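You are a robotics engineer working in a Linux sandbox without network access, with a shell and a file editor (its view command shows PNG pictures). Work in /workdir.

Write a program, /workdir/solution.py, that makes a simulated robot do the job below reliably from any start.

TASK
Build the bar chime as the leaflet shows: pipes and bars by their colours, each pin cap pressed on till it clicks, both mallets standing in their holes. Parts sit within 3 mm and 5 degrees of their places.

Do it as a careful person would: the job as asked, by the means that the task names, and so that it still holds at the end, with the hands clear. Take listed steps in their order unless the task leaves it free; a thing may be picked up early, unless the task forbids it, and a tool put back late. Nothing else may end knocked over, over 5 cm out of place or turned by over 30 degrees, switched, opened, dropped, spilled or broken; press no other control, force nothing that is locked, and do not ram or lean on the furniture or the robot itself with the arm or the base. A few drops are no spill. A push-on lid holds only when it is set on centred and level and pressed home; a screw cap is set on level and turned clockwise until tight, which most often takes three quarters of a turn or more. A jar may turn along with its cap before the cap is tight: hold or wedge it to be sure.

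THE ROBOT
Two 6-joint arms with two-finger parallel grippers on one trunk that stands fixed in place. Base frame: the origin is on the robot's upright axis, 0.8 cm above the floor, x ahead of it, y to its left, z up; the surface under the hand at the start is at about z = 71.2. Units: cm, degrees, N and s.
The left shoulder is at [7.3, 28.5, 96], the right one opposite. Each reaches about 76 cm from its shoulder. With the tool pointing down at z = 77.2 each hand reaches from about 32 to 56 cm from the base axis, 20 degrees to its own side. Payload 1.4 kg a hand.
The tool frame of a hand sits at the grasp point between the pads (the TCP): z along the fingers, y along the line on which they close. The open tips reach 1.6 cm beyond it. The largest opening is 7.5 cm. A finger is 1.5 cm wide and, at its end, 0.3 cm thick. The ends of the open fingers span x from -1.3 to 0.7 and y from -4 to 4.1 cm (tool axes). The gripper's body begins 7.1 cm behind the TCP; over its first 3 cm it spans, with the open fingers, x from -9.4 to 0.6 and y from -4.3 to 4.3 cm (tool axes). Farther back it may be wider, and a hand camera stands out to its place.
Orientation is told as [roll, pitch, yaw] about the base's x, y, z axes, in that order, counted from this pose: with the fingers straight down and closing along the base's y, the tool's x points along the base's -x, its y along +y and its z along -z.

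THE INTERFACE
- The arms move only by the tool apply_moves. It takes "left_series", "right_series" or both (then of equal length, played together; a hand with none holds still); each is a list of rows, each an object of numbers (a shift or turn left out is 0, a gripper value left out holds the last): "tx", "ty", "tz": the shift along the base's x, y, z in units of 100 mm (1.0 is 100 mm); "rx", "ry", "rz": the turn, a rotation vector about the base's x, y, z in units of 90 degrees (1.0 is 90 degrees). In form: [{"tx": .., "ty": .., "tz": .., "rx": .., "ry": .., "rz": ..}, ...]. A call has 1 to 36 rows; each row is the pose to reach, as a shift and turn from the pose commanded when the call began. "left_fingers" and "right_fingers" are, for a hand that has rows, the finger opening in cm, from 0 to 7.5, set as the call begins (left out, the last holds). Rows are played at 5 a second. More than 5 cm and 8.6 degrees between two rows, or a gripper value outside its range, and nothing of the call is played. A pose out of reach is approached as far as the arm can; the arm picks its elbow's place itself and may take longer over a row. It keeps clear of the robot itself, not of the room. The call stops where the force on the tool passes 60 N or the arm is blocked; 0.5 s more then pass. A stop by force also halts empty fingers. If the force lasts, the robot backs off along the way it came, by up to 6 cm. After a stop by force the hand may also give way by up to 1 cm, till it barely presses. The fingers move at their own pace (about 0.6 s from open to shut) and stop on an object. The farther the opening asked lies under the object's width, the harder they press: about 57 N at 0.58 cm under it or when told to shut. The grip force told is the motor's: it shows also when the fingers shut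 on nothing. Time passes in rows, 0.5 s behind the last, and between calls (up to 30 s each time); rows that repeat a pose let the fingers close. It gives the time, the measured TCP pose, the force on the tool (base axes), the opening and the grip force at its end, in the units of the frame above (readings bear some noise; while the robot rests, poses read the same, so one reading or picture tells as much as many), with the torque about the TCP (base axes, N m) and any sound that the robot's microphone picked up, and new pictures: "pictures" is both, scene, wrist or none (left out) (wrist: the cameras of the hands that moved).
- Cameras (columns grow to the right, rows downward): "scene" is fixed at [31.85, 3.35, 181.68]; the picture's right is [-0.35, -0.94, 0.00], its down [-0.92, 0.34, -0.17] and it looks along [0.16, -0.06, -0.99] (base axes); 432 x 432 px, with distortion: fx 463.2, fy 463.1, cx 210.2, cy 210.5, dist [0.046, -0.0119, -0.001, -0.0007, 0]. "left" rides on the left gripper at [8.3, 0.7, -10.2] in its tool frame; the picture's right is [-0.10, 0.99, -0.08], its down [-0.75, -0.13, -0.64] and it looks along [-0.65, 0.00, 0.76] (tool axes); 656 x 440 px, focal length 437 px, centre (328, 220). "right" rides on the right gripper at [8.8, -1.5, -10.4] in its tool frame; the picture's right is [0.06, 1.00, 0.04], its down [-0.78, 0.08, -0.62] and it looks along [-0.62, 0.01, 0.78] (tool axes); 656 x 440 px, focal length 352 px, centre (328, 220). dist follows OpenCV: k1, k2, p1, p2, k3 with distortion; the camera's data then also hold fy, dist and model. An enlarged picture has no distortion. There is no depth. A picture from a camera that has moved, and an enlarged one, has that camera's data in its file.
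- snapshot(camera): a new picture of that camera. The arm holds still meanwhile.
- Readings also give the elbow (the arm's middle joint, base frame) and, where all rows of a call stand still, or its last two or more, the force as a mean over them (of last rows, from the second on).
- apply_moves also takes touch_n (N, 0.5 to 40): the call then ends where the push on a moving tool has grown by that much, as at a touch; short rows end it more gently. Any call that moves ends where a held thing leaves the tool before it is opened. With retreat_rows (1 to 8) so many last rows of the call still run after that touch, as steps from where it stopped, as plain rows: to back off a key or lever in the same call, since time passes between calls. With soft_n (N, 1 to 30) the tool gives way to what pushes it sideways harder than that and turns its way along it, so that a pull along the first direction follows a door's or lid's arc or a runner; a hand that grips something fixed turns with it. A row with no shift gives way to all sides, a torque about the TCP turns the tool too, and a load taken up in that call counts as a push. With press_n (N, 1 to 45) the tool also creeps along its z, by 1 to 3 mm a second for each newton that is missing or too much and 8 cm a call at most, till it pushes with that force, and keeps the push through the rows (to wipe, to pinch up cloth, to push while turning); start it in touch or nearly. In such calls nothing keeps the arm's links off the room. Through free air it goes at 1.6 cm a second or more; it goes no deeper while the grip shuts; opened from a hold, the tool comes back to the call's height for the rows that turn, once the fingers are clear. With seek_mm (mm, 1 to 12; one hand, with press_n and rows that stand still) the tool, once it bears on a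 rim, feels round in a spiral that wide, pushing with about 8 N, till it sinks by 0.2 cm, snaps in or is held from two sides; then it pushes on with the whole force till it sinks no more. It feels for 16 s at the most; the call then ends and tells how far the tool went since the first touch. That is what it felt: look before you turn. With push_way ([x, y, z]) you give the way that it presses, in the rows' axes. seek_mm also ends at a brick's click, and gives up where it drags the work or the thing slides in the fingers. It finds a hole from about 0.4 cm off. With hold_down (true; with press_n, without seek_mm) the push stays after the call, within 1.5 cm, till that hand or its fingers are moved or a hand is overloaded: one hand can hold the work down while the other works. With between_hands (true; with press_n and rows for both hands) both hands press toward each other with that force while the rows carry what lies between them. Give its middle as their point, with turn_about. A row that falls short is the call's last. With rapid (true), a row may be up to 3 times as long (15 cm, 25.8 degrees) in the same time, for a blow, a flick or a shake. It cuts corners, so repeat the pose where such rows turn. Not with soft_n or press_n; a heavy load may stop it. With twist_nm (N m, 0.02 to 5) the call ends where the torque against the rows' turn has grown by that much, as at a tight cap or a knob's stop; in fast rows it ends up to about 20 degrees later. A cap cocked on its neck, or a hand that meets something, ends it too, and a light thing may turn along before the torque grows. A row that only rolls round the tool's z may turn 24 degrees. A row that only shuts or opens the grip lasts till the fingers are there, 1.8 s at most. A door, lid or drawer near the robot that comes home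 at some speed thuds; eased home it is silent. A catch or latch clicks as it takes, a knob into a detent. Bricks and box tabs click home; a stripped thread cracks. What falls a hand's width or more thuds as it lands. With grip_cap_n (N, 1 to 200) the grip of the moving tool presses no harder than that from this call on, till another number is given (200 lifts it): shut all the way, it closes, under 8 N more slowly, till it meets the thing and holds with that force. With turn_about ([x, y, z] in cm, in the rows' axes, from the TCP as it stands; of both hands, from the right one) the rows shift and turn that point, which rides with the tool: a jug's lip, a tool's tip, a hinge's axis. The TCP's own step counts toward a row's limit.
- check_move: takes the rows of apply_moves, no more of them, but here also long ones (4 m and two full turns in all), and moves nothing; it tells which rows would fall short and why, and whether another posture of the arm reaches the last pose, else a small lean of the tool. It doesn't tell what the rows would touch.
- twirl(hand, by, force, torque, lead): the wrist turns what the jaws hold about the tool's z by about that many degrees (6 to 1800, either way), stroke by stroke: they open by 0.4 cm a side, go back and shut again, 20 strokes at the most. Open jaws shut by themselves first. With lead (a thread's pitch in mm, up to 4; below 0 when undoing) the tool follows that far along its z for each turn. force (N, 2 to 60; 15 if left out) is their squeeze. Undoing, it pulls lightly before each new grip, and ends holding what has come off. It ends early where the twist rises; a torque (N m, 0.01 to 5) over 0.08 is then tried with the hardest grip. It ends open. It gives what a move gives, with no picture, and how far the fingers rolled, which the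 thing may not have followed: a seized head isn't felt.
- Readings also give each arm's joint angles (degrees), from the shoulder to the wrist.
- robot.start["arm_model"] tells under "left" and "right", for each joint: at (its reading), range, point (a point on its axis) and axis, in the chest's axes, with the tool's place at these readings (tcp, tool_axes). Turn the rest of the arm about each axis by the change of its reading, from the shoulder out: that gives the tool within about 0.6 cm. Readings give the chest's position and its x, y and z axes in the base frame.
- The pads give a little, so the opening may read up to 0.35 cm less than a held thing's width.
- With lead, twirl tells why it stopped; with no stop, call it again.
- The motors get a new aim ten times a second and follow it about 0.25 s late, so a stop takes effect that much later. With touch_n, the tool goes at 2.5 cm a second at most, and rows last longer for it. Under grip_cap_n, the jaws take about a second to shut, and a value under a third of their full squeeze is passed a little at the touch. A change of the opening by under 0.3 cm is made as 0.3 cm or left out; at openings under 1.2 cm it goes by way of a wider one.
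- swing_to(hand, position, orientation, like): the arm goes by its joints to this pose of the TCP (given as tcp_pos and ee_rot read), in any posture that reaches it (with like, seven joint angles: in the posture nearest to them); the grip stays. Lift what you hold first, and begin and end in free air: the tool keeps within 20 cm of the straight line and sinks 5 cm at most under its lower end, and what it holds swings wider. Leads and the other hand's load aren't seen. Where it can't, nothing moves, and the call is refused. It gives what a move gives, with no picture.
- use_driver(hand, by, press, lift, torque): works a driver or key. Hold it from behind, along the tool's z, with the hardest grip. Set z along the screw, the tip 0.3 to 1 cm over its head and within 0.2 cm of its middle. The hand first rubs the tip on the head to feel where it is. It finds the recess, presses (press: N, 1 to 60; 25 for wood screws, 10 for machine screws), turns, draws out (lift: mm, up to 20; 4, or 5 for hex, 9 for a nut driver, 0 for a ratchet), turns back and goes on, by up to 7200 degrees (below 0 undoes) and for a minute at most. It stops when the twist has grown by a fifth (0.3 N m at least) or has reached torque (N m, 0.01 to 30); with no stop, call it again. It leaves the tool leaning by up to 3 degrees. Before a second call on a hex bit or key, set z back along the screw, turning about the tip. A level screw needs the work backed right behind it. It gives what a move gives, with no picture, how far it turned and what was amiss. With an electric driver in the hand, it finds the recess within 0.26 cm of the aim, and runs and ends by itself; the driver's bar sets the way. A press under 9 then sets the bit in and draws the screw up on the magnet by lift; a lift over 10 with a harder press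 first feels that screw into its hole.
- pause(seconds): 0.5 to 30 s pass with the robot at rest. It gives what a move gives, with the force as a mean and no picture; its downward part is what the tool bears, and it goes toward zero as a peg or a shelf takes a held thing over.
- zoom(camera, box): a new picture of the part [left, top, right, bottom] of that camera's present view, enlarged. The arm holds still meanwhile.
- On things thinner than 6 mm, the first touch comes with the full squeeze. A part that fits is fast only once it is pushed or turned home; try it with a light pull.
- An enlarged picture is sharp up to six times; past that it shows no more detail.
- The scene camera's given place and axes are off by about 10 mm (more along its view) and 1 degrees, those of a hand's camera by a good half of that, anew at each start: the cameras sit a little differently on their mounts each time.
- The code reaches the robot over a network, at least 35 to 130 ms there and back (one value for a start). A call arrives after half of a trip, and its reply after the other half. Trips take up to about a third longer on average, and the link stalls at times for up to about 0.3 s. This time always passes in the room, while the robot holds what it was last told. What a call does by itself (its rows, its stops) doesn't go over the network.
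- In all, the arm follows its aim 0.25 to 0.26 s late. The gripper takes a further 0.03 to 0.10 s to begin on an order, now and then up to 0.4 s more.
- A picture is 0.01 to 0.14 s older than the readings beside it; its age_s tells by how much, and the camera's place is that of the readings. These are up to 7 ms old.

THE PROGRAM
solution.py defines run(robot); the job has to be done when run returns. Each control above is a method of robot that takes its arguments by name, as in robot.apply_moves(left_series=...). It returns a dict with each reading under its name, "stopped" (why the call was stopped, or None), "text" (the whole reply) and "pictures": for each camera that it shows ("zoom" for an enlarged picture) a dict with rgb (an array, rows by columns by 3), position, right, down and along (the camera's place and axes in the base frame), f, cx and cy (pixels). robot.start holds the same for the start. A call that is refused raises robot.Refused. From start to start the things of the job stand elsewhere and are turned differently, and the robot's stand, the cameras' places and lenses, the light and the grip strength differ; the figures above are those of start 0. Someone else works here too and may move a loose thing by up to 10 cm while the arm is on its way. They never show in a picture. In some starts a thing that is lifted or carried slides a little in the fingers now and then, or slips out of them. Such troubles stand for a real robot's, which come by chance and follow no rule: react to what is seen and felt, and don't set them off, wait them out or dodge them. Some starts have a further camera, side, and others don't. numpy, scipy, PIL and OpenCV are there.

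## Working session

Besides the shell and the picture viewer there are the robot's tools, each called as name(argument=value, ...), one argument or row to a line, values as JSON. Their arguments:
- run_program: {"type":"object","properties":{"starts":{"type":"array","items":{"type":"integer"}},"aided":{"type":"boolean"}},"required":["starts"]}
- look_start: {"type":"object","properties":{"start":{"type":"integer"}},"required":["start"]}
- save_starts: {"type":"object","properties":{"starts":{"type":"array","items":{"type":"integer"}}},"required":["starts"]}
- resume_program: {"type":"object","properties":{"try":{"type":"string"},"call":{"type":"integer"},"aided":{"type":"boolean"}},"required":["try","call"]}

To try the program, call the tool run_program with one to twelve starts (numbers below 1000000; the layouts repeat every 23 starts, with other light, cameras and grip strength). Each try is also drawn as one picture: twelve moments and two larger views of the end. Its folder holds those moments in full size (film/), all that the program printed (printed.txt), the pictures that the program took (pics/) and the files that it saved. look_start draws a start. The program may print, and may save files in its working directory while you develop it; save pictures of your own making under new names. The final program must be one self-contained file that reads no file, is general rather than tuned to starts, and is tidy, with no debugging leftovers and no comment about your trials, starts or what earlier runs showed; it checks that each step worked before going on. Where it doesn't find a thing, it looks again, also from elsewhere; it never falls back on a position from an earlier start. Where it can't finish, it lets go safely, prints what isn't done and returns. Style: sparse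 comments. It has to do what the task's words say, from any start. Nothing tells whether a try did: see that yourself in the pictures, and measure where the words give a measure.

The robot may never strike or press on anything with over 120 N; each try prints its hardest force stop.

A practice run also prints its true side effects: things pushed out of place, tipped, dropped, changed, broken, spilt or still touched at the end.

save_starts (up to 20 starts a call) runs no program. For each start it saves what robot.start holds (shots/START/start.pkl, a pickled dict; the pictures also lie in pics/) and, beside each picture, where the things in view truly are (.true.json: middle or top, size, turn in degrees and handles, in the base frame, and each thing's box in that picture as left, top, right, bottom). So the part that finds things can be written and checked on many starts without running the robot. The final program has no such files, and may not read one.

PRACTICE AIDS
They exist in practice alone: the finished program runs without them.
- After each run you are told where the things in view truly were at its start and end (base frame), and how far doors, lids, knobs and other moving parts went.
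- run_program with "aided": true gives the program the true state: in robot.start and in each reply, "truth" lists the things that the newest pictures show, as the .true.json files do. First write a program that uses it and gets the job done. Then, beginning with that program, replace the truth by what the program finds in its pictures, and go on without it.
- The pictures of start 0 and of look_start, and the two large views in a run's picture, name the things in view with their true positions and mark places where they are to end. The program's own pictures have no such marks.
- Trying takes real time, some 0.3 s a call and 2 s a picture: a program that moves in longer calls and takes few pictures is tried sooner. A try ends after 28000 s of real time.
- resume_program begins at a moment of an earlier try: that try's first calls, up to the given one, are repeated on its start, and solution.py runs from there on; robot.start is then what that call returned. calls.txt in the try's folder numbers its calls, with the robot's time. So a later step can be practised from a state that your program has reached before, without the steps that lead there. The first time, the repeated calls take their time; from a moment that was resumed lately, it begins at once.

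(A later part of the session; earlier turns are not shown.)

```bash
cd /workdir; cat src/3_arm.py; cat src/6_eyes.py
```

```text
# ---------------------------------------------------------------- the arms

DOWN = np.diag([-1.0, 1.0, -1.0])
SHOULDER, UPPER_ARM, FOREARM, WRIST, HAND = 2.0, 26.4, (24.5, 6.0), 7.4, (16.63, 4.4)
FOLDED = (-26, 109, 72, 90, 0)
SHAKE = np.array([0.6, 0.5, -1.0, 1.0, 1.0, 1.0])
GIVE = 32.8 / np.array([80, 80, 80, 11, 10, 10])  # (180 / pi)^2 / 100 over each joint's stiffness (N m / rad)
SAG = np.array([[0, 0.43, 0, 0, 0, 0], [0, 0.26, 0.45, 0, 0, 0], [0, 0.08, 0.15, 0.6, 0, 0]])
# Sections of a finger: z, its front and back edge (x), its inner and outer face (y).
FINGER = np.array([(1.6, 0.68, -0.53, 0, 0.28), (-1.06, 0.685, -2.69, 0.047, 0.747),
                   (-5, 0.725, -6.56, 0.378, 2.365), (-7.1, 0.7, -9.4, 0.4, 3)])
TIP = np.array([0.55, 0, 1.6])


class Trouble(Exception):
    """A step did not work; the job looks at things again."""


def facing(yaw, tilt):
    """Tool axes with the fingers leaning by tilt from straight down towards the heading yaw."""
    return turn((0, 0, yaw)) @ turn((0, -tilt, 0)) @ DOWN


def trunk_solids():
    """The space that the robot keeps free round its base plate, mast and shoulders."""
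    return [Box(0, 0, 37, 91, 77, 84.7, BLACK), Box(-2, 0, 16, 60, 84, 97, BLACK), Round(-4, 0, 4, 84, 160, BLACK),
            Box(4, 0, 28, 14, 135, 170, BLACK)] + [Round(6, y, 7, 84, 101, BLACK) for y in (-30, 30)]


def hand_solids(width):
    solids = [Box(-4.2, 0, 10.4, 9, -20, -7, BLACK, False)]
    for side in (1, -1):
        for piece in (FINGER[:2], FINGER[1:3]):
            corners = [[(front, inner, z), (front, outer, z), (back, inner, z), (back, inner + 0.3, z)]
                       for z, front, back, inner, outer in piece]
            solids.append(Block((np.stack(corners, 1).reshape(8, 3) + [0, width / 2, 0]) * [1, side, 1], BLACK))
        solids.append(Box(-4, side * (width / 2 + 1.8), 10, 3.6, -8, -4.8, BLACK, False))
    return solids


def finger_spheres():
    spheres = []
    for z in (1.47, 1.1, 0.65, 0.1, -0.6, -1.4, -2.4, -3.7, -5.6):
        front, back, inner, outer = (np.interp(-z, -FINGER[:, 0], column) for column in FINGER.T[1:])
        r = (outer - inner) / 2
        count = int((front - back - 2 * r) / max(0.45, 2 * r)) + 2
        spheres += [(x, inner + r, z, r) for x in np.linspace(front - r, back + r, count)]
    return np.array(spheres)


FINGER_SPHERES = finger_spheres()
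PALM_SPHERES = ([(x, y, -9, 2.7) for x in (-1.2, -4.4, -7.6) for y in (-3, 0, 3)]
                + [(-4.4, 0, -13, 4.5), (-4.4, 0, -17, 4.5)])


def sag(q):
    """Degrees by which the links hang beyond what the motors read."""
    return np.sin(np.radians(np.cumsum(q[..., 1:4], -1))) @ SAG


class Arm:
    """One arm. Poses are true ones, corrected by the joint zeros, unless they are called read."""

    def __init__(self, robot, side):
        self.robot, self.side, self.sign = robot, side, 1 if side == "left" else -1
        model = robot.start["arm_model"][side]
        self.base = np.array([*model["point"][0][:2], model["point"][1][2]]) + robot.start["chest position"]
        self.limits = np.delete(np.array(model["range"], float), 2, axis=0)
        self.zero, self.clicked = np.zeros(6), False
        self.note(robot.start)
        self.aim = self.read
        self.mount = inv(self.read) @ View(robot.start["pictures"][side]).told
        self.load, self.hold = None, None

    def note(self, reply):
        self.reply = reply
        axes = Rotation.from_euler("xyz", reply[self.side + "_ee_rot"], degrees=True).as_matrix() @ DOWN
        self.read = pose(reply[self.side + "_tcp_pos"], axes)
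        self.width = reply[self.side + "_width"]
        self.clicked |= any(sound in str(reply.get("heard")) for sound in ("snap", "click"))

    def forward(self, q):
        """Tool poses for joint angles; any leading shape."""
        q = np.radians(np.asarray(q, float))
        heading, pitch = -self.sign * q[..., 0], q[..., 1] + q[..., 2] - np.pi / 2
        angles = np.stack([heading, pitch + q[..., 3], self.sign * (q[..., 4] - np.pi / 2)], -1).reshape(-1, 3)
        roll = np.c_[-self.sign * q[..., 5].ravel(), np.full(len(angles), np.pi / 2)]
        R = (Rotation.from_euler("ZYZ", angles) * Rotation.from_euler("XY", roll)).as_matrix()
        out = (SHOULDER + UPPER_ARM * np.sin(q[..., 1]) + FOREARM[0] * np.cos(pitch) + FOREARM[1] * np.sin(pitch)
               + WRIST * np.cos(pitch + q[..., 3]))
        up = (UPPER_ARM * np.cos(q[..., 1]) - FOREARM[0] * np.sin(pitch) + FOREARM[1] * np.cos(pitch)
              - WRIST * np.sin(pitch + q[..., 3]))
        T = np.zeros(q.shape[:-1] + (4, 4))
        T[..., :3, :3], T[..., 3, 3] = R.reshape(q.shape[:-1] + (3, 3)), 1
        T[..., :3, 3] = (self.base + np.stack([out * np.cos(heading), out * np.sin(heading), up], -1)
                         + HAND[0] * T[..., :3, 2] + HAND[1] * T[..., :3, 0])
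        return T

    def inverse(self, T):
        """Joint angles for tool poses; beyond the reach, those of the stretched arm."""
        x, z = T[..., :3, 0], T[..., :3, 2]
        w = T[..., :3, 3] - HAND[0] * z - HAND[1] * x - self.base
        ahead = unit(w * [1, 1, 0])
        pitch = np.arctan2(-z[..., 2], np.sum(z * ahead, -1))
        swing = np.arcsin(np.clip(np.sum(z * np.cross(UP, ahead), -1), -1, 1))
        out, up = np.sum(w * ahead, -1) - SHOULDER - WRIST * np.cos(pitch), w[..., 2] + WRIST * np.sin(pitch)
        a, b, d = UPPER_ARM, np.hypot(*FOREARM), np.hypot(out, up)
        lift = np.pi / 2 - np.arctan2(up, out) - np.arccos(np.clip((a * a + d * d - b * b) / (2 * a * d), -1, 1))
        elbow = np.arccos(np.clip((d * d - a * a - b * b) / (2 * a * b), -1, 1)) + np.arctan2(*FOREARM[::-1])
        under = -(ahead * np.sin(pitch)[..., None] + UP * np.cos(pitch)[..., None])
        roll = np.arctan2(np.sum(np.cross(under, x) * z, -1), np.sum(under * x, -1))
        return np.degrees(np.stack([-self.sign * np.arctan2(w[..., 1], w[..., 0]), lift, elbow,
                                    pitch - lift - elbow + np.pi / 2, np.pi / 2 + self.sign * swing,
                                    -self.sign * roll], -1))

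    def joints(self, T):
        q = self.inverse(T) - self.zero
        return q - sag(q)

    def leeway(self, T):
        """Degrees left to the nearest joint stop or to a nearly stretched elbow."""
        q = self.joints(T)
        return np.minimum(np.minimum(q - self.limits[:, 0], self.limits[:, 1] - q).min(-1), (q[..., 2] - 30) / 3)

    def true(self, read):
        q = self.inverse(read)
        return self.forward(q + self.zero + sag(q))

    @property
    def T(self):
        return self.true(self.read)

    def hand(self):
        return Body(hand_solids(self.width), self.T)

    def spheres(self, T, width, loaded=True):
        """Centres and radii of spheres that cover the arm, with its load, at the tool poses T."""
        finger = FINGER_SPHERES + [0, width / 2, 0, 0]
        local = [finger, finger * [1, -1, 1, 1], PALM_SPHERES,
                 np.linspace((1.5, 0, -10.5, 1.2), (*self.mount[:3, 3], 1.9), 4)]
        if loaded and self.load:
            local.append(np.c_[carry(self.hold, self.load.spheres[:, :3]), self.load.spheres[:, 3]])
        local = np.vstack(local)
        q = np.radians(self.inverse(T))[..., None]
        ahead = np.cos(q[..., 0, :]) * [1, 0, 0] - np.sin(q[..., 0, :]) * [0, self.sign, 0]
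        lift, slant = q[..., 1, :], q[..., 1, :] + q[..., 2, :] - np.arctan2(*FOREARM[::-1])
        elbow = self.base + SHOULDER * ahead + UPPER_ARM * (np.sin(lift) * ahead + np.cos(lift) * UP)
        wrist = elbow + np.hypot(*FOREARM) * (np.sin(slant) * ahead + np.cos(slant) * UP)
        knuckle = q[..., 1:4, :].sum(-2) - 0.55
        motor = wrist + 8.7 * (np.sin(knuckle) * ahead + np.cos(knuckle) * UP)
        centres = [T[..., None, :3, 3] + local[:, :3] @ T[..., :3, :3].swapaxes(-1, -2),
                   np.linspace(elbow, wrist, 6, axis=-2), motor[..., None, :]]
        return np.concatenate(centres, -2), np.r_[local[:, 3], [5.0] * 7]

    def play(self, reads, fingers=None, **options):
        """Plays poses as rows; gives the reason if a call was stopped."""
        if fingers is not None:
            options[self.side + "_fingers"] = float(np.clip(fingers, 0, 7.5))
        for first in range(0, len(reads), 36):
            batch = reads[first:first + 36]
            rows = [dict(zip(("tx", "ty", "tz", "rx", "ry", "rz"),
                             map(float, offset(T, self.aim) / [10, 10, 10, 90, 90, 90]))) for T in batch]
            self.note(self.robot.apply_moves(**{self.side + "_series": rows}, **options))
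            self.aim = batch[-1]
            stopped = self.reply["stopped"] or "out of reach" in self.reply["text"] and "out of reach"
            if stopped:
                self.take_aim()
                return stopped
        return None

    def take_aim(self):
        """Commands the present pose outright, for when the pose last commanded isn't known."""
        position, orientation, joints = (list(self.reply[f"{self.side}_{name}"])
                                         for name in ("tcp_pos", "ee_rot", "joint angles"))
        self.aim = self.read
        self.note(self.robot.swing_to(hand=self.side, position=position, orientation=orientation, like=joints))

    def rows(self, q, pace):
        """Read poses along a dense list of joint angles, at most pace (cm) apart, easing in and out."""
        T = self.forward(q)
        turned = Rotation.from_matrix(T[1:, :3, :3] @ T[:-1, :3, :3].transpose(0, 2, 1)).magnitude()
        shifted = np.linalg.norm(np.diff(T[:, :3, 3], axis=0), axis=1)
        along = np.r_[0, np.cumsum(np.maximum(shifted, np.degrees(turned) / 2.1) / pace + 1e-9)]
        n = int(along[-1]) + 3
        speeds = np.minimum(1, np.minimum(np.arange(1, n + 1), np.arange(n, 0, -1)) / 2.5)
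        marks = np.cumsum(speeds) / speeds.sum() * along[-1]
        return list(self.forward(np.stack([np.interp(marks, along, column) for column in q.T], -1)))

    def sweep(self, A, B, pace=3.5):
        """Rows from A to B with all joints turning evenly."""
        return self.rows(np.linspace(self.joints(A), self.joints(B), 30), pace)

    def line(self, A, B, pace=1.0):
        """Rows along the straight line from A to B."""
        return self.rows(self.joints(np.array([nudged(A, k * offset(B, A)) for k in np.linspace(0, 1, 12)])), pace)

    def shaken(self, T, size=1.0):
        """A fading shake about T, which lets the joints come to rest in the middle of their friction."""
        return list(self.forward([self.joints(T) + (-1) ** (k // 2) * (1 - (k // 2) / 6) * size * SHAKE
                                  for k in range(14)]))

    def run(self, rows, fingers=None, **options):
        """Plays rows that nothing should stop."""
        stopped = self.play(rows, fingers, **options)
        if not stopped and np.linalg.norm(offset(self.read, self.aim)[:3]) > 3:
            self.take_aim()
            stopped = "held back"
        if stopped:
            raise Trouble(f"{self.side} arm: {stopped}")

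    def fingers(self, width, **options):
        self.run([self.aim] * 3, width, **options)

    def glide(self, T, pace=1.0):
        self.run(self.line(self.true(self.aim), T, pace))

    def dip(self, T, start, end, point=(0, 0, 0)):
        """Settles at the height start over T and sinks slowly to end; gives how far point lagged after each."""
        above, lags = raised(T, start), []
        for rows in (self.line(self.true(self.aim), above, 0.7) + self.shaken(above),
                     self.line(above, raised(T, end), 0.3)):
            self.run(rows)
            lags.append(carry(self.read, point) - carry(self.aim, point))
        return lags

    def pushing(self, T, point, forces):
        """Joint angles at which the joints' springs push point straight down while the tool stays at T."""
        q = self.joints(T)
        sink = (self.forward(q) - self.forward(q + np.eye(6)))[:, 2] @ [*point, 1]
        low, high = self.limits.T
        return np.clip(q + np.outer(forces, sink * GIVE), low + [1, 1, 25, 1, 1, 1], high - 1)

    def skid(self, T, point):
        """How far point skids sideways for each cm that the tool is sent below what it rests on."""
        shift = (self.forward(self.pushing(T, point, 1)[0]) - self.forward(self.joints(T))) @ [*point, 1]
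        return np.clip(shift[:3] / shift[2], -1, 1) * [1, 1, 0]

    def press(self, T, point, forces):
        """Pushes and eases off, with one force after the other till something clicks or the arm is stopped."""
        for force in forces:
            q = self.pushing(T, point, np.linspace(0, force, 36))
            rows = self.rows(q[:-3], force / 25) + list(self.forward(q[-3:])) + self.rows(q[::-1], 3.5)
            if self.clicked or self.play(rows):
                return

    def fold(self):
        """Draws the arm in over its own base."""
        above = raised(self.T, max(104 - self.T[2, 3], 0))
        above = above if self.leeway(above) > 0 else self.T
        folded = self.forward([min(self.inverse(above)[0], 30), *FOLDED])
        self.run(self.sweep(self.T, above) + self.sweep(above, folded))


# ---------------------------------------------------------------- looking

SEARCHED = ((-14, -28), (-28, -28), (-17, 0), (-14, 28), (-28, 0), (-28, 28), (4, 28), (4, -28), (-4, 0), (12, 0))


def slid(T, tool, part):
    """Poses to which a part at T may have slid and turned between the fingers."""
    rng = np.random.default_rng(0)
    sizes = (0.25, 0.1, 0.25, 0.6, 10, 0) if isinstance(part, Mallet) else (0.8, 0.1, 0.6, 0.5, 10, 0.5)
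    steps = rng.normal(size=(8000, 6)) * sizes * rng.uniform(0.2, 1, (8000, 1))
    poses = np.tile(T, (len(steps), 1, 1))
    poses[:, :3, 3] += steps[:, :3] @ tool[:3, :3].T
    poses[:, :3, :3] = turn(steps[:, 3:] @ tool[:3, :3].T) @ T[:3, :3]
    return poses


class Eyes:
    """Takes the pictures, calibrates arms and cameras against the frame, and keeps the bench up to date."""

    def __init__(self, robot):
        self.robot, self.setbacks = robot, (Trouble, robot.Refused, ValueError, IndexError)
        self.arms = [Arm(robot, "left"), Arm(robot, "right")]
        self.bench = self.plan = self.scene = None
        self.watching = False

    def set_bench(self, T, s):
        self.bench = Bench(T, s)
        self.plan = Planner(self.bench, self.arms)

    def picture(self, camera):
        return View(self.robot.snapshot(camera=camera)["pictures"][camera])

    def enlarged(self, camera, box):
        return View(self.robot.zoom(camera=camera, box=[int(round(edge)) for edge in box])["pictures"]["zoom"])

    def close_up(self, camera, T, point, span):
        """A picture about span (cm) high round point, from the camera at T."""
        whole = View(self.robot.start["pictures"][camera])
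        whole.T = T
        half = whole.size / 2 * np.clip(span * whole.scale(point) / whole.size[1], 1 / 6, 1)
        middle = np.clip(whole.project(point), half, whole.size - half)
        narrow = half[1] < 0.45 * whole.size[1]
        view = self.enlarged(camera, np.r_[middle - half, middle + half]) if narrow else self.picture(camera)
        view.T = T
        return view

    def look(self, arm, point=UP, span=1e6):
        return self.close_up(arm.side, arm.T @ arm.mount, point, span)

    def hands(self):
        return [arm.hand() for arm in self.arms]

    def travel(self, arm, T, width=None):
        arm.run(self.plan.route(arm, T, max(width or 0, arm.width)), width)

    def park(self, arm, eye=None):
        T = self.plan.berth(arm, eye)
        if np.abs(offset(T, arm.T)).max() > 4:
            self.travel(arm, T)

    def park_both(self, eye=None):
        for arm in self.arms * 2:
            with suppress(*self.setbacks):
                self.park(arm, eye)

    def reach(self, arm, T, width=None):
        """Travels to T, after the other arm has made way if it has to."""
        other = self.plan.other(arm)
        way = arm.forward(np.linspace(arm.inverse(arm.T), arm.inverse(T), 8))
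        if self.plan.apart(other, other.spheres(other.T, 7.5), [*way, raised(T, -6)]) < 6:
            self.park(other)
        self.travel(arm, T, width)

    def find_bench(self):
        """The frame's rough pose and size, from the fixed cameras."""
        for camera in [name for name in ("scene", "side", "scene") if name in self.robot.start["pictures"]]:
            view = self.picture(camera)
            frame = Body(frame_solids(1), find_frame(view)[1])
            view = self.close_up(camera, view.told, frame.T[:3, 3], 36)
            aim_roughly(view, frame, [], 20, (-2, 0, 2), (-0.04, 0, 0.04))
            edge_sets = refine([Unknown([view], loose((2, 2, 5), 2))], lambda: [Edges(view, frame, [])], (8, 5, 3, 2))
            if support(edge_sets)[0] > 0.55:
                T, eye = view.told @ inv(view.T) @ frame.T, view.told[:3, 3]
                s = (eye[2] - ROUGH_DECK_Z) / (eye[2] - T[2, 3])
                return self.set_bench(pose(eye + s * (T[:3, 3] - eye), turn(UP * rotvec(T)[2])), s)
        raise Trouble("the frame is not to be seen")

    def fit_mount(self, arm, shots):
        """Finds where the camera sits on the hand, from the fingers in its pictures."""
        pairs = [(view, Body(hand_solids(width), pose())) for view, width, _ in shots]
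        views, fits = [view for view, _ in pairs], []
        for first, hand in pairs[:3]:
            first.T = views[0].T = arm.mount
            mount = Unknown(views, loose((0.4, 0.4, 0.6), 0.35))
            aim_roughly(first, hand, [], 48, zooms=np.linspace(-0.1, 0.1, 5))
            mount.put(first.T)
            edge_sets = refine([mount], lambda: [Edges(view, body, []) for view, body in pairs], (12, 8, 5, 3, 2))
            fits.append((support(edge_sets)[0], mount.T))
        share, T = max(fits, key=lambda f: f[0])
        if share < 0.6:
            raise Trouble(f"the {arm.side} fingers are not to be seen")
        arm.mount = T

    def sight_frame(self, arm):
        """Looks at the frame from different postures; gives their joint readings and the frame as the hand saw it."""
        bench, shots, sightings = self.bench, [], []
        points = carry(bench.T, [(-3, y, 0) for y in (-8, 0, 8)])
        poses = np.concatenate([self.plan.viewpoints(arm, p, (20, 27, 35, 44), (20, 33, 47, 62)) for p in points])
        poses = poses[self.plan.clearance(arm, poses, 7.5, 3) > 2.9]
        postures = arm.inverse(poses) * [1.5, 1, 1, 1, 1, 0.7]
        chosen = [cdist(postures, postures).sum(1).argmin()]
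        for _ in range(6):
            chosen.append((cdist(postures, postures[chosen]).min(1) - 2 * poses[:, 2, 3]).argmax())
        for width in (7.5, 4.5, 6, 3, 1.5, 2.2, 3.8):
            k = min(chosen, key=lambda k: np.abs(arm.inverse(poses[k]) - arm.inverse(arm.T)).max())
            chosen.remove(k)
            self.travel(arm, poses[k], width)
            arm.fingers(width)
            shots.append((self.look(arm), arm.width, arm.read))
        self.fit_mount(arm, shots)
        for view, width, read in shots:
            view.T, hand = arm.true(read) @ arm.mount, Body(hand_solids(width), arm.true(read))
            camera = Unknown([view], loose(2, 3))
            aim_roughly(view, bench.frame, [hand], 110, (-6, -3, 0, 3, 6), np.linspace(-0.1, 0.1, 5))

            def edges():
                hand.T = view.T @ inv(arm.mount)
                return [Edges(view, bench.frame, [hand, bench.board])]

            share, count = support(refine([camera], edges, (12, 8, 5, 3, 2)))
            if share > 0.65 and count > 400:
                sightings.append((arm, arm.inverse(read), inv(view.T) @ bench.T))
        if len(sightings) < 4:
            raise Trouble(f"the {arm.side} hand doesn't see the frame")
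        return sightings

    def calibrate(self):
        """Fits the joint zeros and the frame's pose and size to what the hands see."""
        sightings, rough = [], self.bench
        self.plan.margin = 2.0
        for arm in self.arms:
            sightings += self.sight_frame(arm)
            self.park(arm)

        def errors(x):
            frame, found = nudged(rough.T, np.r_[x[:3], 0, 0, x[3]]), [x[5:] / 1.7, x[4:5] / 0.05]
            for arm, q, seen in sightings:
                zero = x[5:].reshape(2, 6)[self.arms.index(arm)]
                T = arm.forward(q + zero + sag(q)) @ arm.mount @ pose(seen[:3, 3] * (1 + x[4]), seen[:3, :3])
                found.append(offset(T, frame) / [0.1, 0.1, 0.1, 0.2, 0.2, 0.2])
            return np.concatenate(found)

        x = least_squares(errors, np.zeros(17), loss="soft_l1", f_scale=2).x
        self.arms[0].zero, self.arms[1].zero = x[5:].reshape(2, 6)
        self.set_bench(nudged(rough.T, np.r_[x[:3], 0, 0, x[3]]), rough.s * (1 + x[4]))

    def overview(self):
        """The scene camera's picture, sharpened over the work area and lined up with the frame."""
        bench, view = self.bench, self.picture("scene")
        area = view.project(bench.area())
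        n = int(np.ceil(12 / view.scale(bench.T[:3, 3])))
        side = view.size // n
        cells = np.unique((area[view.inside(area)] // side).clip(0, n - 1), axis=0)
        view.sharpen([self.enlarged("scene", np.r_[corner, corner + side + 4])
                      for corner in (cells * side - 2).clip(0, view.size - side - 4)])
        bodies = bench.bodies() + self.hands()
        view.T = view.told if self.scene is None else self.scene
        aim_roughly(view, bench.frame, bodies, 90, (-3, 0, 3), (-0.03, 0, 0.03))
        refine([Unknown([view], loose(3, 3))], lambda: [Edges(view, bench.frame, bodies)], (10, 6, 3, 2))
        edge_sets = refine([Unknown([view], loose(1, 1))],
                           lambda: [Edges(view, body, bodies) for body in (bench.frame, bench.board)], (4, 2, 2))
        if self.scene is None:
            self.scene = view.T
        step = offset(self.scene @ inv(view.T) @ bench.T, bench.T) * [1, 1, 0, 0, 0, 1]
        if support(edge_sets)[0] > 0.5 and np.abs(step / [1, 1, 1, 1, 1, 3]).max() > 0.2:
            bench.shift(step)
        view.T = self.scene
        return view

    def survey(self):
        """Finds all loose parts afresh from above, and with the hands while a tall one or the next one is missing."""
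        bench = self.bench
        self.park_both(np.array(self.robot.start["pictures"]["scene"]["position"]))
        bench.forget()
        bench.search(self.overview(), self.hands())
        for x, y in SEARCHED:
            if missing(bench.pipes + bench.mallets + [bench.next_part()]):
                with suppress(Trouble):
                    self.search_near(carry(bench.T, (x, y, bench.mat_z - bench.deck_z)))
        if bench.next_part().T is None:
            bench.misses = []
            raise Trouble(f"the {bench.next_part().name} is not to be found")

    def search_near(self, point):
        arm = self.arms[int(point[1] < 0)]
        poses = self.plan.viewpoints(arm, point, (28, 34, 42), (35, 50, 63, 75))
        if len(poses):
            eyes = (poses @ arm.mount)[:, :3, 3]
            merit = unit(eyes - point)[:, 2] - np.linalg.norm(eyes - point, axis=1) / 60
            self.reach(arm, poses[np.argmax(merit - np.abs(arm.inverse(poses)[:, 5]) / 300)], 7.5)
            arm.fingers(7.5)
            self.bench.search(self.look(arm), self.hands())

    def locate(self, arm, part):
        """Finds a loose part with the hand's camera, about where it is thought to lie."""
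        bench, hands = self.bench, self.hands()
        view = self.look(arm, part.T[:3, 3], 4 + 2.5 * np.linalg.norm(part.high - part.low))
        if isinstance(part, Cap):
            share, T = bench.fit_cap(view, part, hands)
        else:
            share, T = bench.best_fit(view, part, part.variants(), 1.3, hands)
        found = share > 0.6
        if found and isinstance(part, Pipe):  # any pipe would fit the hole
            errors = bench.hue_errors(view, part, T, hands)[part.colour:]
            found = errors[0] < errors.min() + 0.07 + 0.02 * len(self.plan.failed)
        if not found:
            bench.misses.append((part.name, part.T[:3, 3]))
            raise Trouble(f"the {part.name} is not where it was")
        part.T = T

    def watch(self, holder, T, point):
        """Sends the other hand to look at point from the side, if it can get there."""
        try:
            self.travel(self.plan.other(holder), self.plan.lookout(holder, T, point))
            self.watching = True
        except Trouble:
            self.watching = False

    def sight(self, arm, part, spread):
        """Measures a part over the frame from this hand and from the side; gives how well it fits."""
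        bench, hands, other = self.bench, self.hands(), self.plan.other(arm)
        hand, bodies, point = hands[self.arms.index(arm)], bench.bodies() + hands, bench.mouth(part)
        middle, span = (point + part.T[:3, 3]) / 2, 7.5 + 0.9 * np.max(part.high - part.low)
        views = [self.look(arm, middle, span)]
        if self.watching:
            views.append(self.look(other, middle, span))
        if not self.watching or isinstance(part, Mallet):
            views.append(self.close_up("scene", self.scene, middle, span + 8))
        # a mere speck of the frame is too easily mistaken
        anchors = [(view, bench.frame) for view in views if len(Edges(view, bench.frame, bodies).points) >= 20]
        subjects = [(view, part) for view in views] + anchors

        def edges(pairs):
            hand.T = views[0].T @ inv(arm.mount)
            return [Edges(view, body, bodies, limit=500) for view, body in pairs]

        cameras = [Unknown([view], loose(0.3, 0.5)) for view in views]
        for view in views:
            aim_roughly(view, bench.frame, bodies, 0.8 * view.scale(point))
        refine(cameras, lambda: edges(anchors), (6, 3))
        expected, eyes = hand.T @ arm.hold if arm.load else part.T, [view.T for view in views]

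        def fit(start):
            part.T = start
            for camera, T in zip(cameras, eyes):
                camera.put(T)
            edge_sets = refine([Unknown([part], spread)] + cameras, lambda: edges(subjects), (10, 7, 4, 3, 2))
            return support(edge_sets[:len(views)])[0], part.T, inv(hand.T) @ part.T

        fits = [fit(expected)]
        if fits[0][0] < 0.85:
            part.T, poses = expected, slid(expected, hand.T, part)
            scores = sum(Edges(view, part, bodies, limit=90).agreement(poses, 1 + int(view.scale(point) / 14))
                         for view in views)
            fits += [fit(poses[k]) for k in np.argsort(-scores)[:2]]
        share, part.T, arm.hold = max(fits, key=lambda f: f[0] + 0.04 * (f is fits[0]))
        return share
```

```bash
cd /workdir; cat src/7_job.py; cat dev/z9.py dev/z8.py dev/y4.py dev/hook.py; ls dev/*.pkl
```

```text
# ---------------------------------------------------------------- the job

class Job(Eyes):
    def pick(self, move, part):
        """Takes the part up; gives False if it lies so differently that the grip has to be planned anew."""
        arm, opening = move.arm, part.width + 2 * SLACK
        self.reach(arm, raised(move.pick, RISE), opening)
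        arm.fingers(opening)
        planned = part.spun_like(move.pick @ inv(move.grip))
        self.locate(arm, part)
        part.T = part.spun_like(planned)
        if (np.abs(offset(part.T, planned)) > [1.5, 1.5, 1.1, 15, 15, 15]).any():
            return False
        T = part.T @ inv(planned) @ move.pick
        arm.dip(T, 2.4, -0.15)
        arm.fingers(0, grip_cap_n=200)
        if abs(arm.width - part.width) > 0.5:
            arm.fingers(opening)
            raise Trouble(f"the {part.name} is not in the fingers")
        hold = inv(arm.T) @ part.T
        arm.load, arm.hold = part, nudged(hold, np.r_[0, -hold[1, 3], 0, swing(hold[:3, 1], (0, 1, 0))])
        for shift in self.bench.lift_off(part):
            arm.glide(pose(shift) @ T)
        return True

    def gauge(self, arm):
        """The held part's pose in the tool's axes, with what the arm is off by here."""
        part, axes = arm.load, block_diag(arm.T[:3, :3], arm.T[:3, :3])
        part.T = arm.T @ arm.hold
        if self.sight(arm, part, axes @ loose((0.3, 0.15, 0.3), (2, 4, 2)) @ axes.T) < 0.4:
            raise Trouble(f"the {part.name} is not to be seen in the fingers")
        return inv(arm.T) @ part.T

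    def entered(self, part, seat):
        mouths = np.array(part.mouths())
        points = carry(seat, part.foot) + mouths[:, :1] * self.bench.T[:3, 0]
        shifts = carry(part.T @ inv(seat), points) - points
        depth, beside = (0.62, 0.7) if isinstance(part, Mallet) else (0.25, 0.45)
        return (shifts[:, 2] < mouths[:, 1] - depth).all() and np.abs(shifts[:, :2]).max() < beside

    def insert(self, arm, seat):
        """Brings the held part into its hole or onto its pins; gives the tool's pose at the first touch."""
        part, point, lags = arm.load, self.bench.mouth(arm.load), []
        rim = raised(seat, part.entry)
        T = rim @ inv(arm.hold)
        self.reach(arm, raised(T, 2.6))
        part.T = raised(rim, 1.5)
        self.watch(arm, raised(T, -part.entry), point)
        observer = self.plan.other(arm) if self.watching else arm
        depth = unit((point - (observer.T @ observer.mount)[:3, 3]) * [1, 1, 0])  # the way that is seen least well
        skid, end = arm.skid(T, carry(arm.hold, part.foot)), float(part.mouths()[-1][1]) - part.entry - 0.95
        for trim in (0, 0, 0.15, 0, -0.15, 0.3, 0.1, -0.3, 0.4, -0.1, 0.2, -0.4, 0):
            lags += arm.dip(T, 2.6, 1.5, carry(arm.hold, part.foot))
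            T = pose(trim * depth - 0.2 * skid - np.mean(lags, axis=0)) @ rim @ inv(self.gauge(arm))
            arm.dip(T, 1.2, end)
            self.gauge(arm)
            if not self.entered(part, seat) and np.hypot(*(carry(part.T, part.foot) - point)[:2]) < 0.33:
                arm.glide(pose(-skid) @ raised(T, end - 0.4), 0.3)  # frees a part wedged against the far side
                self.gauge(arm)
            if arm.clicked or self.entered(part, seat):
                return T
        raise Trouble(f"the {part.name} doesn't go in")

    def let_go(self, arm, T):
        """Opens the fingers round the load, which then rests at T."""
        part, arm.load = arm.load, None
        part.T = T
        arm.fingers(part.width + 2 * SLACK)

    def release(self, arm, T):
        if arm.load:
            self.let_go(arm, T)
        arm.glide(raised(arm.T, RISE))

    def stand_up(self, arm, T, seat):
        """Lets a mallet go so that it stays upright in its loose hole, and rights it if it tips."""
        mallet, head = arm.load, self.gauge(arm)[:3, 3]
        T = pose((seat[:3, 3] - carry(T, head)) * [1, 1, 0]) @ T
        for allowed in [0.17] * 7 + [0.21] * 3 + [0.25] * 2 + [np.inf]:
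            arm.load = mallet
            arm.fingers(0, grip_cap_n=2)
            arm.run(arm.line(arm.true(arm.aim), T, 0.4) + arm.shaken(T, 0.5))
            arm.fingers(0, grip_cap_n=200)
            arm.run(arm.rows(arm.pushing(T, head, np.linspace(0, 1, 12)), 0.3))
            arm.run([arm.aim] * 11, mallet.width + 0.2)
            self.let_go(arm, seat)
            self.sight(arm, mallet, mallet.play)
            if self.bench.off_seat(mallet)[0] < allowed:
                return
            arm.glide(pose((mallet.T - seat)[:3, 3] * [1, 1, 0]) @ T, 0.4)

    def sits(self, arm, part):
        """Looks whether a part that was let go sits in its place."""
        share = self.sight(arm, part, part.play)
        beside, above, lean = self.bench.off_seat(part)
        part.done = share > 0.4 and max(beside, above) < 0.27 + 0.05 * max(len(self.plan.failed) - 3, 0) and lean < 4
        return part.done

    def inspect(self, part):
        """As sits, with both hands looking from the sides."""
        self.park(self.arms[0])
        for arm in self.arms:
            self.watch(arm, arm.T, self.bench.mouth(part) + UP * 4 * isinstance(part, Mallet))
        return self.sits(self.arms[1], part)

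    def fit(self, move, part):
        """Puts the held part in its place."""
        arm, seat = move.arm, raised(move.place @ inv(move.grip), -part.drop)
        arm.clicked = self.plan.other(arm).clicked = False
        home = raised(self.insert(arm, seat), part.drop - part.entry)
        arm.glide(home, 0.5)
        if isinstance(part, Cap):
            arm.press(home, arm.hold[:3, 3], [24])
        if isinstance(part, Mallet):
            self.stand_up(arm, home, seat)
        self.release(arm, seat)
        if isinstance(part, Cap):
            part.done = arm.clicked
        elif isinstance(part, Mallet):  # setting one may tip the other
            if not all(self.inspect(mallet) for mallet in [part] + [m for m in self.bench.mallets if m.done]):
                raise Trouble("a mallet doesn't stand upright")
        elif not self.sits(arm, part):
            raise Trouble(f"the {part.name} doesn't sit in its place")

    def push_home(self, cap):
        """Presses a cap that is too tight for the grip with the shut fingertips till it clicks."""
        cap.T, point = self.bench.T @ cap.seat, self.bench.mouth(cap)
        pushes = self.plan.pushes(carry(cap.T, cap.high * UP))[:2]
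        arm, T = pushes[cap.pushed % len(pushes)]
        cap.pushed += 1
        self.reach(arm, raised(T, RISE), 0)
        self.watch(arm, T, point)
        lags = arm.dip(T, 2.6, 1.5, TIP)
        if self.sight(arm, cap, loose(0.15, 1)) < 0.55 or not self.bench.on_pin(cap):
            self.bench.misses.append((cap.name, point))
            cap.T = None
            raise Trouble("the pin cap is not on its pin")
        T = pose(((arm.T @ arm.hold - cap.T)[:3, 3] - np.mean(lags, axis=0))) @ T
        arm.dip(T, 1.2, -0.2)
        arm.press(T, TIP, [38, 50, 60])
        arm.glide(raised(T, RISE))
        cap.done = any(hand.clicked for hand in self.arms) or cap.pushed > 2 and self.bench.off_seat(cap)[1] < 0.04

    def tip_over(self, bar):
        """Pushes a bar that has landed on its edge over onto its face."""
        arm, T, way = self.plan.stroke(bar)
        self.reach(arm, raised(T, RISE), 7.5)
        planned = bar.T
        self.locate(arm, bar)
        T = pose((bar.T - planned)[:3, 3]) @ T
        arm.fingers(0)
        arm.dip(pose(-way) @ T, 2.4, 0)
        for end in (T, raised(T, RISE)):
            arm.glide(pose(way) @ end, 0.5)
        bar.T = None

    def set_down(self, move):
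        arm = move.arm
        T = move.place @ inv(move.grip) @ inv(arm.hold)
        self.reach(arm, raised(T, 2.4))
        arm.dip(T, 1.8, -0.25)
        self.release(arm, move.target)

    def advance(self):
        """Carries the next part to its place, or a leg of the way."""
        part = self.bench.next_part()
        if self.bench.on_pin(part):
            self.push_home(part)
            return part.done
        if part.colour is not None and self.bench.at_seat(part, part.T[:3, 3]) and self.inspect(part):
            return True
        if isinstance(part, Bar) and part.T[2, 2] < 0.5:
            self.tip_over(part)
            return False
        move = self.plan.next_move(part)
        self.plan.failed.append(move)
        if self.pick(move, part):
            if move.target is None:
                self.fit(move, part)
            else:
                self.set_down(move)
        self.plan.failed.pop()
        return part.done

    def free_hands(self):
        for arm in self.arms:
            if arm.load:
                arm.play([arm.aim] * 3)
                if arm.width > 0.45:
                    self.set_down(self.plan.way_down(arm))
                arm.load = None

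    def set_up(self):
        for arm in self.arms:
            arm.fold()
        self.find_bench()
        self.calibrate()

    def place_next(self, look_first):
        """Fits one more part, looking at things afresh whenever a step fails."""
        self.plan.failed = []
        for _ in range(15):
            try:
                if look_first or self.bench.next_part().T is None:
                    self.free_hands()
                    self.survey()
                look_first = False
                if self.advance():
                    return
            except self.setbacks as trouble:
                print(f"Looking again: {trouble}.")
                look_first = True
        raise Trouble(f"the {self.bench.next_part().name} can't be fitted")

    def build(self):
        bench = self.bench
        for kind in (bench.pipes, bench.bars, bench.caps, bench.mallets):
            for k in range(sum(not part.done for part in kind)):
                self.place_next(look_first=k == 0)

    def finish(self):
        """Lets go of whatever is held, on the mat or else on what lies under it, and draws the hands back."""
        with suppress(*self.setbacks):
            self.free_hands()
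        for arm in self.arms:
            if arm.load:
                with suppress(*self.setbacks):
                    arm.play(arm.line(arm.T, raised(arm.T, self.bench.mat_z - arm.T[2, 3])), touch_n=8)
                    self.release(arm, arm.T @ arm.hold)
        if self.plan:
            self.park_both()


def run(robot):
    job = Job(robot)
    try:
        try:
            job.set_up()
        except job.setbacks as trouble:
            print(f"Looking again: {trouble}.")
            job.finish()
            job.set_up()
        job.build()
    except job.setbacks as trouble:
        print(f"Stopped: {trouble}.")
    job.finish()
    left = [part.name for part in job.bench.parts if not part.done] if job.bench else ["all parts"]
    print("Not in place: " + ", ".join(left) + "." if left else "The bar chime is built.")
from dv import *
A=Job(Fake(0)).arms
D={}
for f in sorted(glob.glob('z8_*.pkl')):
    d=f[3:-4]; S=pickle.load(open(f'/workdir/runs/{d}/st_{surveys(d)[0]}.pkl','rb')); M=[a[1] for a in S['arms']]; X=[]
    for n,k,j,read,T,sh,c,_,_ in pickle.load(open(f,'rb')):
        F=pickle.load(open(f'/workdir/runs/{d}/si_{n}.pkl','rb'))['F']
        if sh>.64: X.append((k,A[k].inverse(read),inv(T@M[k])@F))
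    D[d]=(S['F'],M,[(np.array([x[1] for x in X if x[0]==k]),np.array([x[2] for x in X if x[0]==k])) for k in (0,1)])
def resid(d,x,extra):
    F0,M,X=D[d]; frame=nudged(F0,np.r_[x[:3],0,0,x[3]]); out=[]
    for k,(q,seen) in enumerate(X):
        z=x[5:17].reshape(2,6)[k]; s=seen.copy(); s[:,:3,3]*=1+x[4]; T=A[k].forward(q+z+sag(q))@M[k]@s
        out.append(np.c_[T[:,:3,3]+extra(k,q,z)-frame[:3,3],Rotation.from_matrix(T[:,:3,:3]@frame[:3,:3].T).as_rotvec(degrees=True)])
    return out
W=np.array([.1,.1,.1,.2,.2,.2])
if __name__=='__main__':
  for d in D:
    X=D[d][2]; res=lambda x:resid(d,x,lambda k,q,z:x[17:].reshape(2,3)[k])
    def err(x):
        R=res(x)
        for r,(q,_) in zip(R,X): r[q[:,2]<85,:3]*=[.02,.3,.3]
        return np.r_[np.vstack(R).__truediv__(W).ravel(),x[5:17]/3,x[17:]/3]
    x=least_squares(err,np.zeros(23),loss='soft_l1',f_scale=2).x; print(d)
    for k,r in enumerate(res(x)):
        z=x[5:17].reshape(2,6)[k]; p=z[1:4].sum()+.7; q=X[k][0]; print(' ','lr'[k],z,'pitch %.1f'%p,'c',x[17:].reshape(2,3)[k])
        if abs(p)>2.5:
            for i in np.argsort(q[:,2])[:11]:
                if q[i,2]<100: P=A[k].forward(q[i])[:3,3]-A[k].base; print('       q3 %.0f tcp %.0f  w %.2f'%(q[i,2],np.linalg.norm(P),1-r[i,0]/(.42*p)),-r[i,:3])
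from dv import *
from multiprocessing import Pool
def one(a):
    d,n=a; J,S=load(d,f'si_{n}'); B=J.bench; part=B.parts[S['part']]; arm=J.arms[S['arm']]; out=[]
    for j,a in enumerate([arm,J.plan.other(arm)][:1+S['watching']]):
        v=pic(d,S['k']+j); v.T=a.T@a.mount; bodies=B.bodies()+J.hands()
        if len(Edges(v,B.frame,bodies).points)<150: continue
        aim_roughly(v,B.frame,bodies,2.2*v.scale(S['args'][0]),(-1.5,0,1.5),(-.08,-.04,0,.04,.08))
        sh,c=support(refine([Unknown([v],loose(1.5,1))],lambda:[Edges(v,B.frame,bodies)],(16,12,8,5,3,2)))
        out.append((n,J.arms.index(a),j,a.read,v.T@inv(a.mount),sh,c,a.T,J.plan.other(a).read))
    return out
if __name__=='__main__':
  for d in sys.argv[1:]:
    N=numbered(d,'si'); N=[n for n,m in zip(N,[0]+N) if n-m>10]
    R=sum(Pool(2).map(one,[(d,n) for n in N]),[]); pickle.dump(R,open(f'z8_{d}.pkl','wb')); A=Job(Fake(0)).arms
    for n,k,j,read,T,sh,c,M,_ in R:
        if sh>.6: print(n,'lr'[k],'HO'[j],A[k].inverse(read).round(),'%.2f'%sh,'model err',offset(T,M).round(1),'read err',offset(T,read).round(1))
from dv import *
import scipy.optimize as so
for d in sys.argv[1:]:
    R=Replay('/workdir/runs/'+d.replace('_','_start')); J=Job(R); S=[]
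    o=J.sight_frame
    def sf(a):
        r=o(a); S.extend(r); return r
    J.sight_frame=sf
    def ls(f,x0,**k):
        r=so.least_squares(f,x0,**k); ls.r=r; return r
    lib.least_squares=ls
    for a in J.arms: a.fold()
    J.find_bench(); rough=J.bench; J.calibrate(); r=ls.r
    print(d,'x',r.x); C=np.linalg.inv(r.jac.T@r.jac); print('sd',np.sqrt(np.diag(C)))
    for (a,q,seen),e in zip(S,r.fun[13:].reshape(-1,6)): print(a.side,q.round(),'dist %.0f'%np.linalg.norm(seen[:3,3]),e*[.1,.1,.1,.2,.2,.2])
    pickle.dump(([(J.arms.index(a),q,s) for a,q,s in S],rough.T,rough.s,[a.mount for a in J.arms]),open(f'cal_{d}.pkl','wb'))


# ---- dev hooks
import pickle as _pk, time as _time, traceback as _tb
np.set_printoptions(precision=2,suppress=True,linewidth=200)
_print=print; LIMIT=1150
def print(*a,**k):
    with open('log.txt','a') as f: _print(*a,file=f,**k)
    if str(a[0]).startswith(('Not in','The bar','Stopped','calls','Traceback')): _print(*a)
_refine=refine; _ES=[]
def refine(u,*a):
    r=_refine(u,*a); _ES.append((u[0].T,r,[x.T for x in u],u)); del _ES[:-4]; return r
class Rec:
    """Records replies (without pixels) for offline replay."""
    def __init__(s,robot): s.first=0; s.r=robot; s.start=robot.start; s.Refused=robot.Refused; s.log=[]; s.keep('start',{},robot.start); s.t0=_time.time()
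    def keep(s,name,kw,r):
        s.log.append((name,{k:v for k,v in kw.items() if 'series' not in k},{**r,'pictures':{c:{k:v for k,v in p.items() if k!='rgb'} for c,p in r.get('pictures',{}).items()}}))
    def __getattr__(s,name):
        def f(**kw):
            if len(s.log)>LIMIT: raise RuntimeError('dev call limit')
            r=getattr(s.r,name)(**kw); s.keep(name,kw,r)
            if 'leant' in r.get('text','') or r.get('stopped') or r.get('heard') not in (None,'snap'): print('EVENT',now(),extra(r))
            return r
        return f
    def save(s): _pk.dump(s.log,open('rec.pkl','wb'))
_run=run
def run(robot):
    global REC
    REC=Rec(robot)
    if 'arm_model' in robot.start: _pk.dump(dict(robot.start),open('start.pkl','wb'))
    try: main(REC)
    except Exception: print(_tb.format_exc())
    REC.save(); print('calls',len(REC.log),'real',round(_time.time()-REC.t0),'cpu',round(_time.process_time()),'MB',__import__('resource').getrusage(0).ru_maxrss//1000)

def state(J):
    return dict(call=len(REC.log)-1+getattr(REC,'first',0),F=J.bench.T,s=J.bench.s,scene=J.scene,tints=getattr(J,'tints',None),
        parts=[(p.T,p.done,p.seat) for p in J.bench.parts],
        arms=[(a.zero,a.mount,a.aim,a.hold,a.load and J.bench.parts.index(a.load)) for a in J.arms])
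def keep(J,name,**more):
    S=state(J); S.update(more); _pk.dump(S,open(f'st_{name}.pkl','wb')); print('kept',name,'call',S['call'])
def restore(robot,d,name):
    S=_pk.load(open(f'{d}/st_{name}.pkl','rb')); now=robot.start; robot.first=S['call']
    robot.start=_pk.load(open(sorted(__import__('glob').glob(f"/workdir/runs/*_start{d.split('start')[-1]}/start.pkl")or[f"/workdir/shots/{d.split('start')[-1]}/start.pkl"])[0],'rb'))
    J=Job(robot); J.set_bench(S['F'],S['s']); J.scene=S['scene']; J.bench.unseen=[]
    if S.get('tints'): J.tints=S['tints']
    for p,v in zip(J.bench.parts,S['parts']):
        p.T,p.done,p.seat=v
        if p.seat is not None: p.seat=next((s for s in J.bench.pins+J.bench.holes if np.allclose(s,p.seat)),p.seat)
    if 'left_tcp_pos' not in now: now=robot.pause(seconds=0.5)
    for a,v in zip(J.arms,S['arms']):
        a.zero,a.mount,a.aim,a.hold,k=v; a.load=None if k is None else J.bench.parts[k]; a.note(now)
    return J,S
def extra(r): return [l for l in r['text'].split('\n') if not l.startswith(('left_','right_','chest','time_s')) and 'joints allow' not in l]
def overlay(name,Es):
    views=list(dict.fromkeys(E.view for E in Es)); ims=[]
    for v in views:
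        im=np.clip(v.rgb,0,255).astype(np.uint8).copy()
        for E in Es:
            if E.view is v:
                ok=(E.weight>.25)&(np.abs(E.errors())<1.5)
                for p,o in zip(E.pixels(),ok): cv2.circle(im,tuple(int(x) for x in np.round(p*16)),9,(0,255,255) if o else (255,0,255),-1,cv2.LINE_AA,4)
        ims.append(cv2.resize(im,(int(im.shape[1]*440/im.shape[0]),440)))
    cv2.imwrite(name+'.jpg',np.hstack(ims)[...,::-1])

def now(): return len(REC.log)-1+REC.first
def wrap(cls,name):
    def deco(f):
        old=getattr(cls,name); setattr(cls,name,lambda *a,**k:f(old,*a,**k))
    return deco
@wrap(Job,'sight')
def _(old,J,arm,part,spread):
    point=J.bench.mouth(part)
    h=arm.hold; r=old(J,arm,part,spread); k=[i for i,e in enumerate(_ES) if e[0] is part.T][0]; _,J.Es,Ts,U=_ES[k]; [x.put(T) for x,T in zip(U,Ts)]; alt='ALT' if k and _ES[k-1][3][0].things[0] is part else ''; overlay(f'o{now():03d}',J.Es); f=(0,0,-part.length)
    print('   sight',now(),alt,[round(E.support(),2) for E in J.Es],'foot',carry(part.T,f)-point,'lean',np.degrees(part.T[:2,2]).round(1),'dhold',offset(arm.hold,h).round(1) if arm.load else '','lag',carry(arm.T@arm.hold,f)-carry(arm.true(arm.aim)@arm.hold,f))
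    return r
@wrap(Job,'pick')
def _(old,J,move,part):
    k=int(np.abs(part.grips-move.grip).sum((1,2)).argmin()); T0=part.T
    print(now(),part.name,move.arm.side,list(itertools.product(part.tilts,part.shifts,part.bites))[k],'relay' if move.target is not None else '',move.arm.reply['time_s'])
    _pk.dump(state(J),open(f'st_{now()}.pkl','wb')); r=old(J,move,part)
    if move.arm.load: print('   moved',(part.T-T0)[:3,3],'width',round(move.arm.width-part.width,2),'hold',offset(move.arm.hold,inv(move.grip)))
    return r
@wrap(Arm,'dip')
def _(old,a,*k):
    r=old(a,*k); print('   dip',k[1:3],*r); return r
@wrap(Job,'survey')
def _(old,J):
    old(J); B=J.bench
    print('SURVEY',now(),'; '.join(p.name[:3]+p.name.split()[-1][0]+(' ?' if p.T is None else ' %.0f,%.0f,%.1f'%tuple(carry(inv(B.T),p.T[:3,3]))+('' if p.T[2,2]>.995 else '^%.0f'%np.degrees(np.arccos(p.T[2,2])))) for p in B.parts if not p.done))
    keep(J,str(now()))
@wrap(Job,'locate')
def _(old,J,arm,part):
    _pk.dump(dict(state(J),arm=J.arms.index(arm),part=J.bench.parts.index(part),reads=[(a.read,a.width) for a in J.arms],k=len(REC.log)),open(f'lo_{now()}.pkl','wb'))
    return old(J,arm,part)
@wrap(Job,'sight')
def _(old,J,arm,part,spread):
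    point=J.bench.mouth(part)
    _pk.dump(dict(state(J),arm=J.arms.index(arm),part=J.bench.parts.index(part),reads=[(a.read,a.width) for a in J.arms],k=len(REC.log),args=(point,spread),watching=J.watching),open(f'si_{now()}.pkl','wb'))
    return old(J,arm,part,spread)
@wrap(Arm,'press')
def _(old,a,T,p,F):
    k=len(REC.log)
    try: return old(a,T,p,F)
    finally: print('   press',a.side[0],round(np.degrees(np.arccos(-T[2,2]))),[(f,l[2].get('heard') or '',l[2]['stopped'] or '') for f,l in zip(F*3,REC.log[k:])],a.clicked)
@wrap(Job,'advance')
def _(old,J):
    REC.save(); return old(J)
dev/D5.pkl
dev/P.pkl
dev/cal7.pkl
dev/cal_028_23.pkl
dev/cal_028_25.pkl
dev/cal_028_27.pkl
dev/cal_028_28.pkl
dev/cal_028_30.pkl
dev/cal_028_32.pkl
dev/cal_032_29.pkl
dev/cal_032_31.pkl
dev/cal_032_33.pkl
dev/cal_032_34.pkl
dev/cal_032_47.pkl
dev/cal_032_49.pkl
dev/cal_042_16.pkl
dev/cal_042_17.pkl
dev/h2_0.pkl
dev/h2_1.pkl
dev/hue0.pkl
dev/hue1.pkl
dev/los.pkl
dev/poses5.pkl
dev/sv7.pkl
dev/x15.pkl
dev/x15_0.pkl
dev/x15_1.pkl
dev/z1.pkl
dev/z2.pkl
dev/z2_new0.pkl
dev/z2_new1.pkl
dev/z2_old0.pkl
dev/z2_old1.pkl
dev/z2_snew0.pkl
dev/z2_snew1.pkl
dev/z2_sold0.pkl
dev/z2_sold1.pkl
dev/z8_039_start103.pkl
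dev/z8_039_start98.pkl
dev/z8_039_start99.pkl
dev/z8_040_start100.pkl
dev/z8_040_start120.pkl
dev/z8_042_start16.pkl
dev/z8_042_start17.pkl
```

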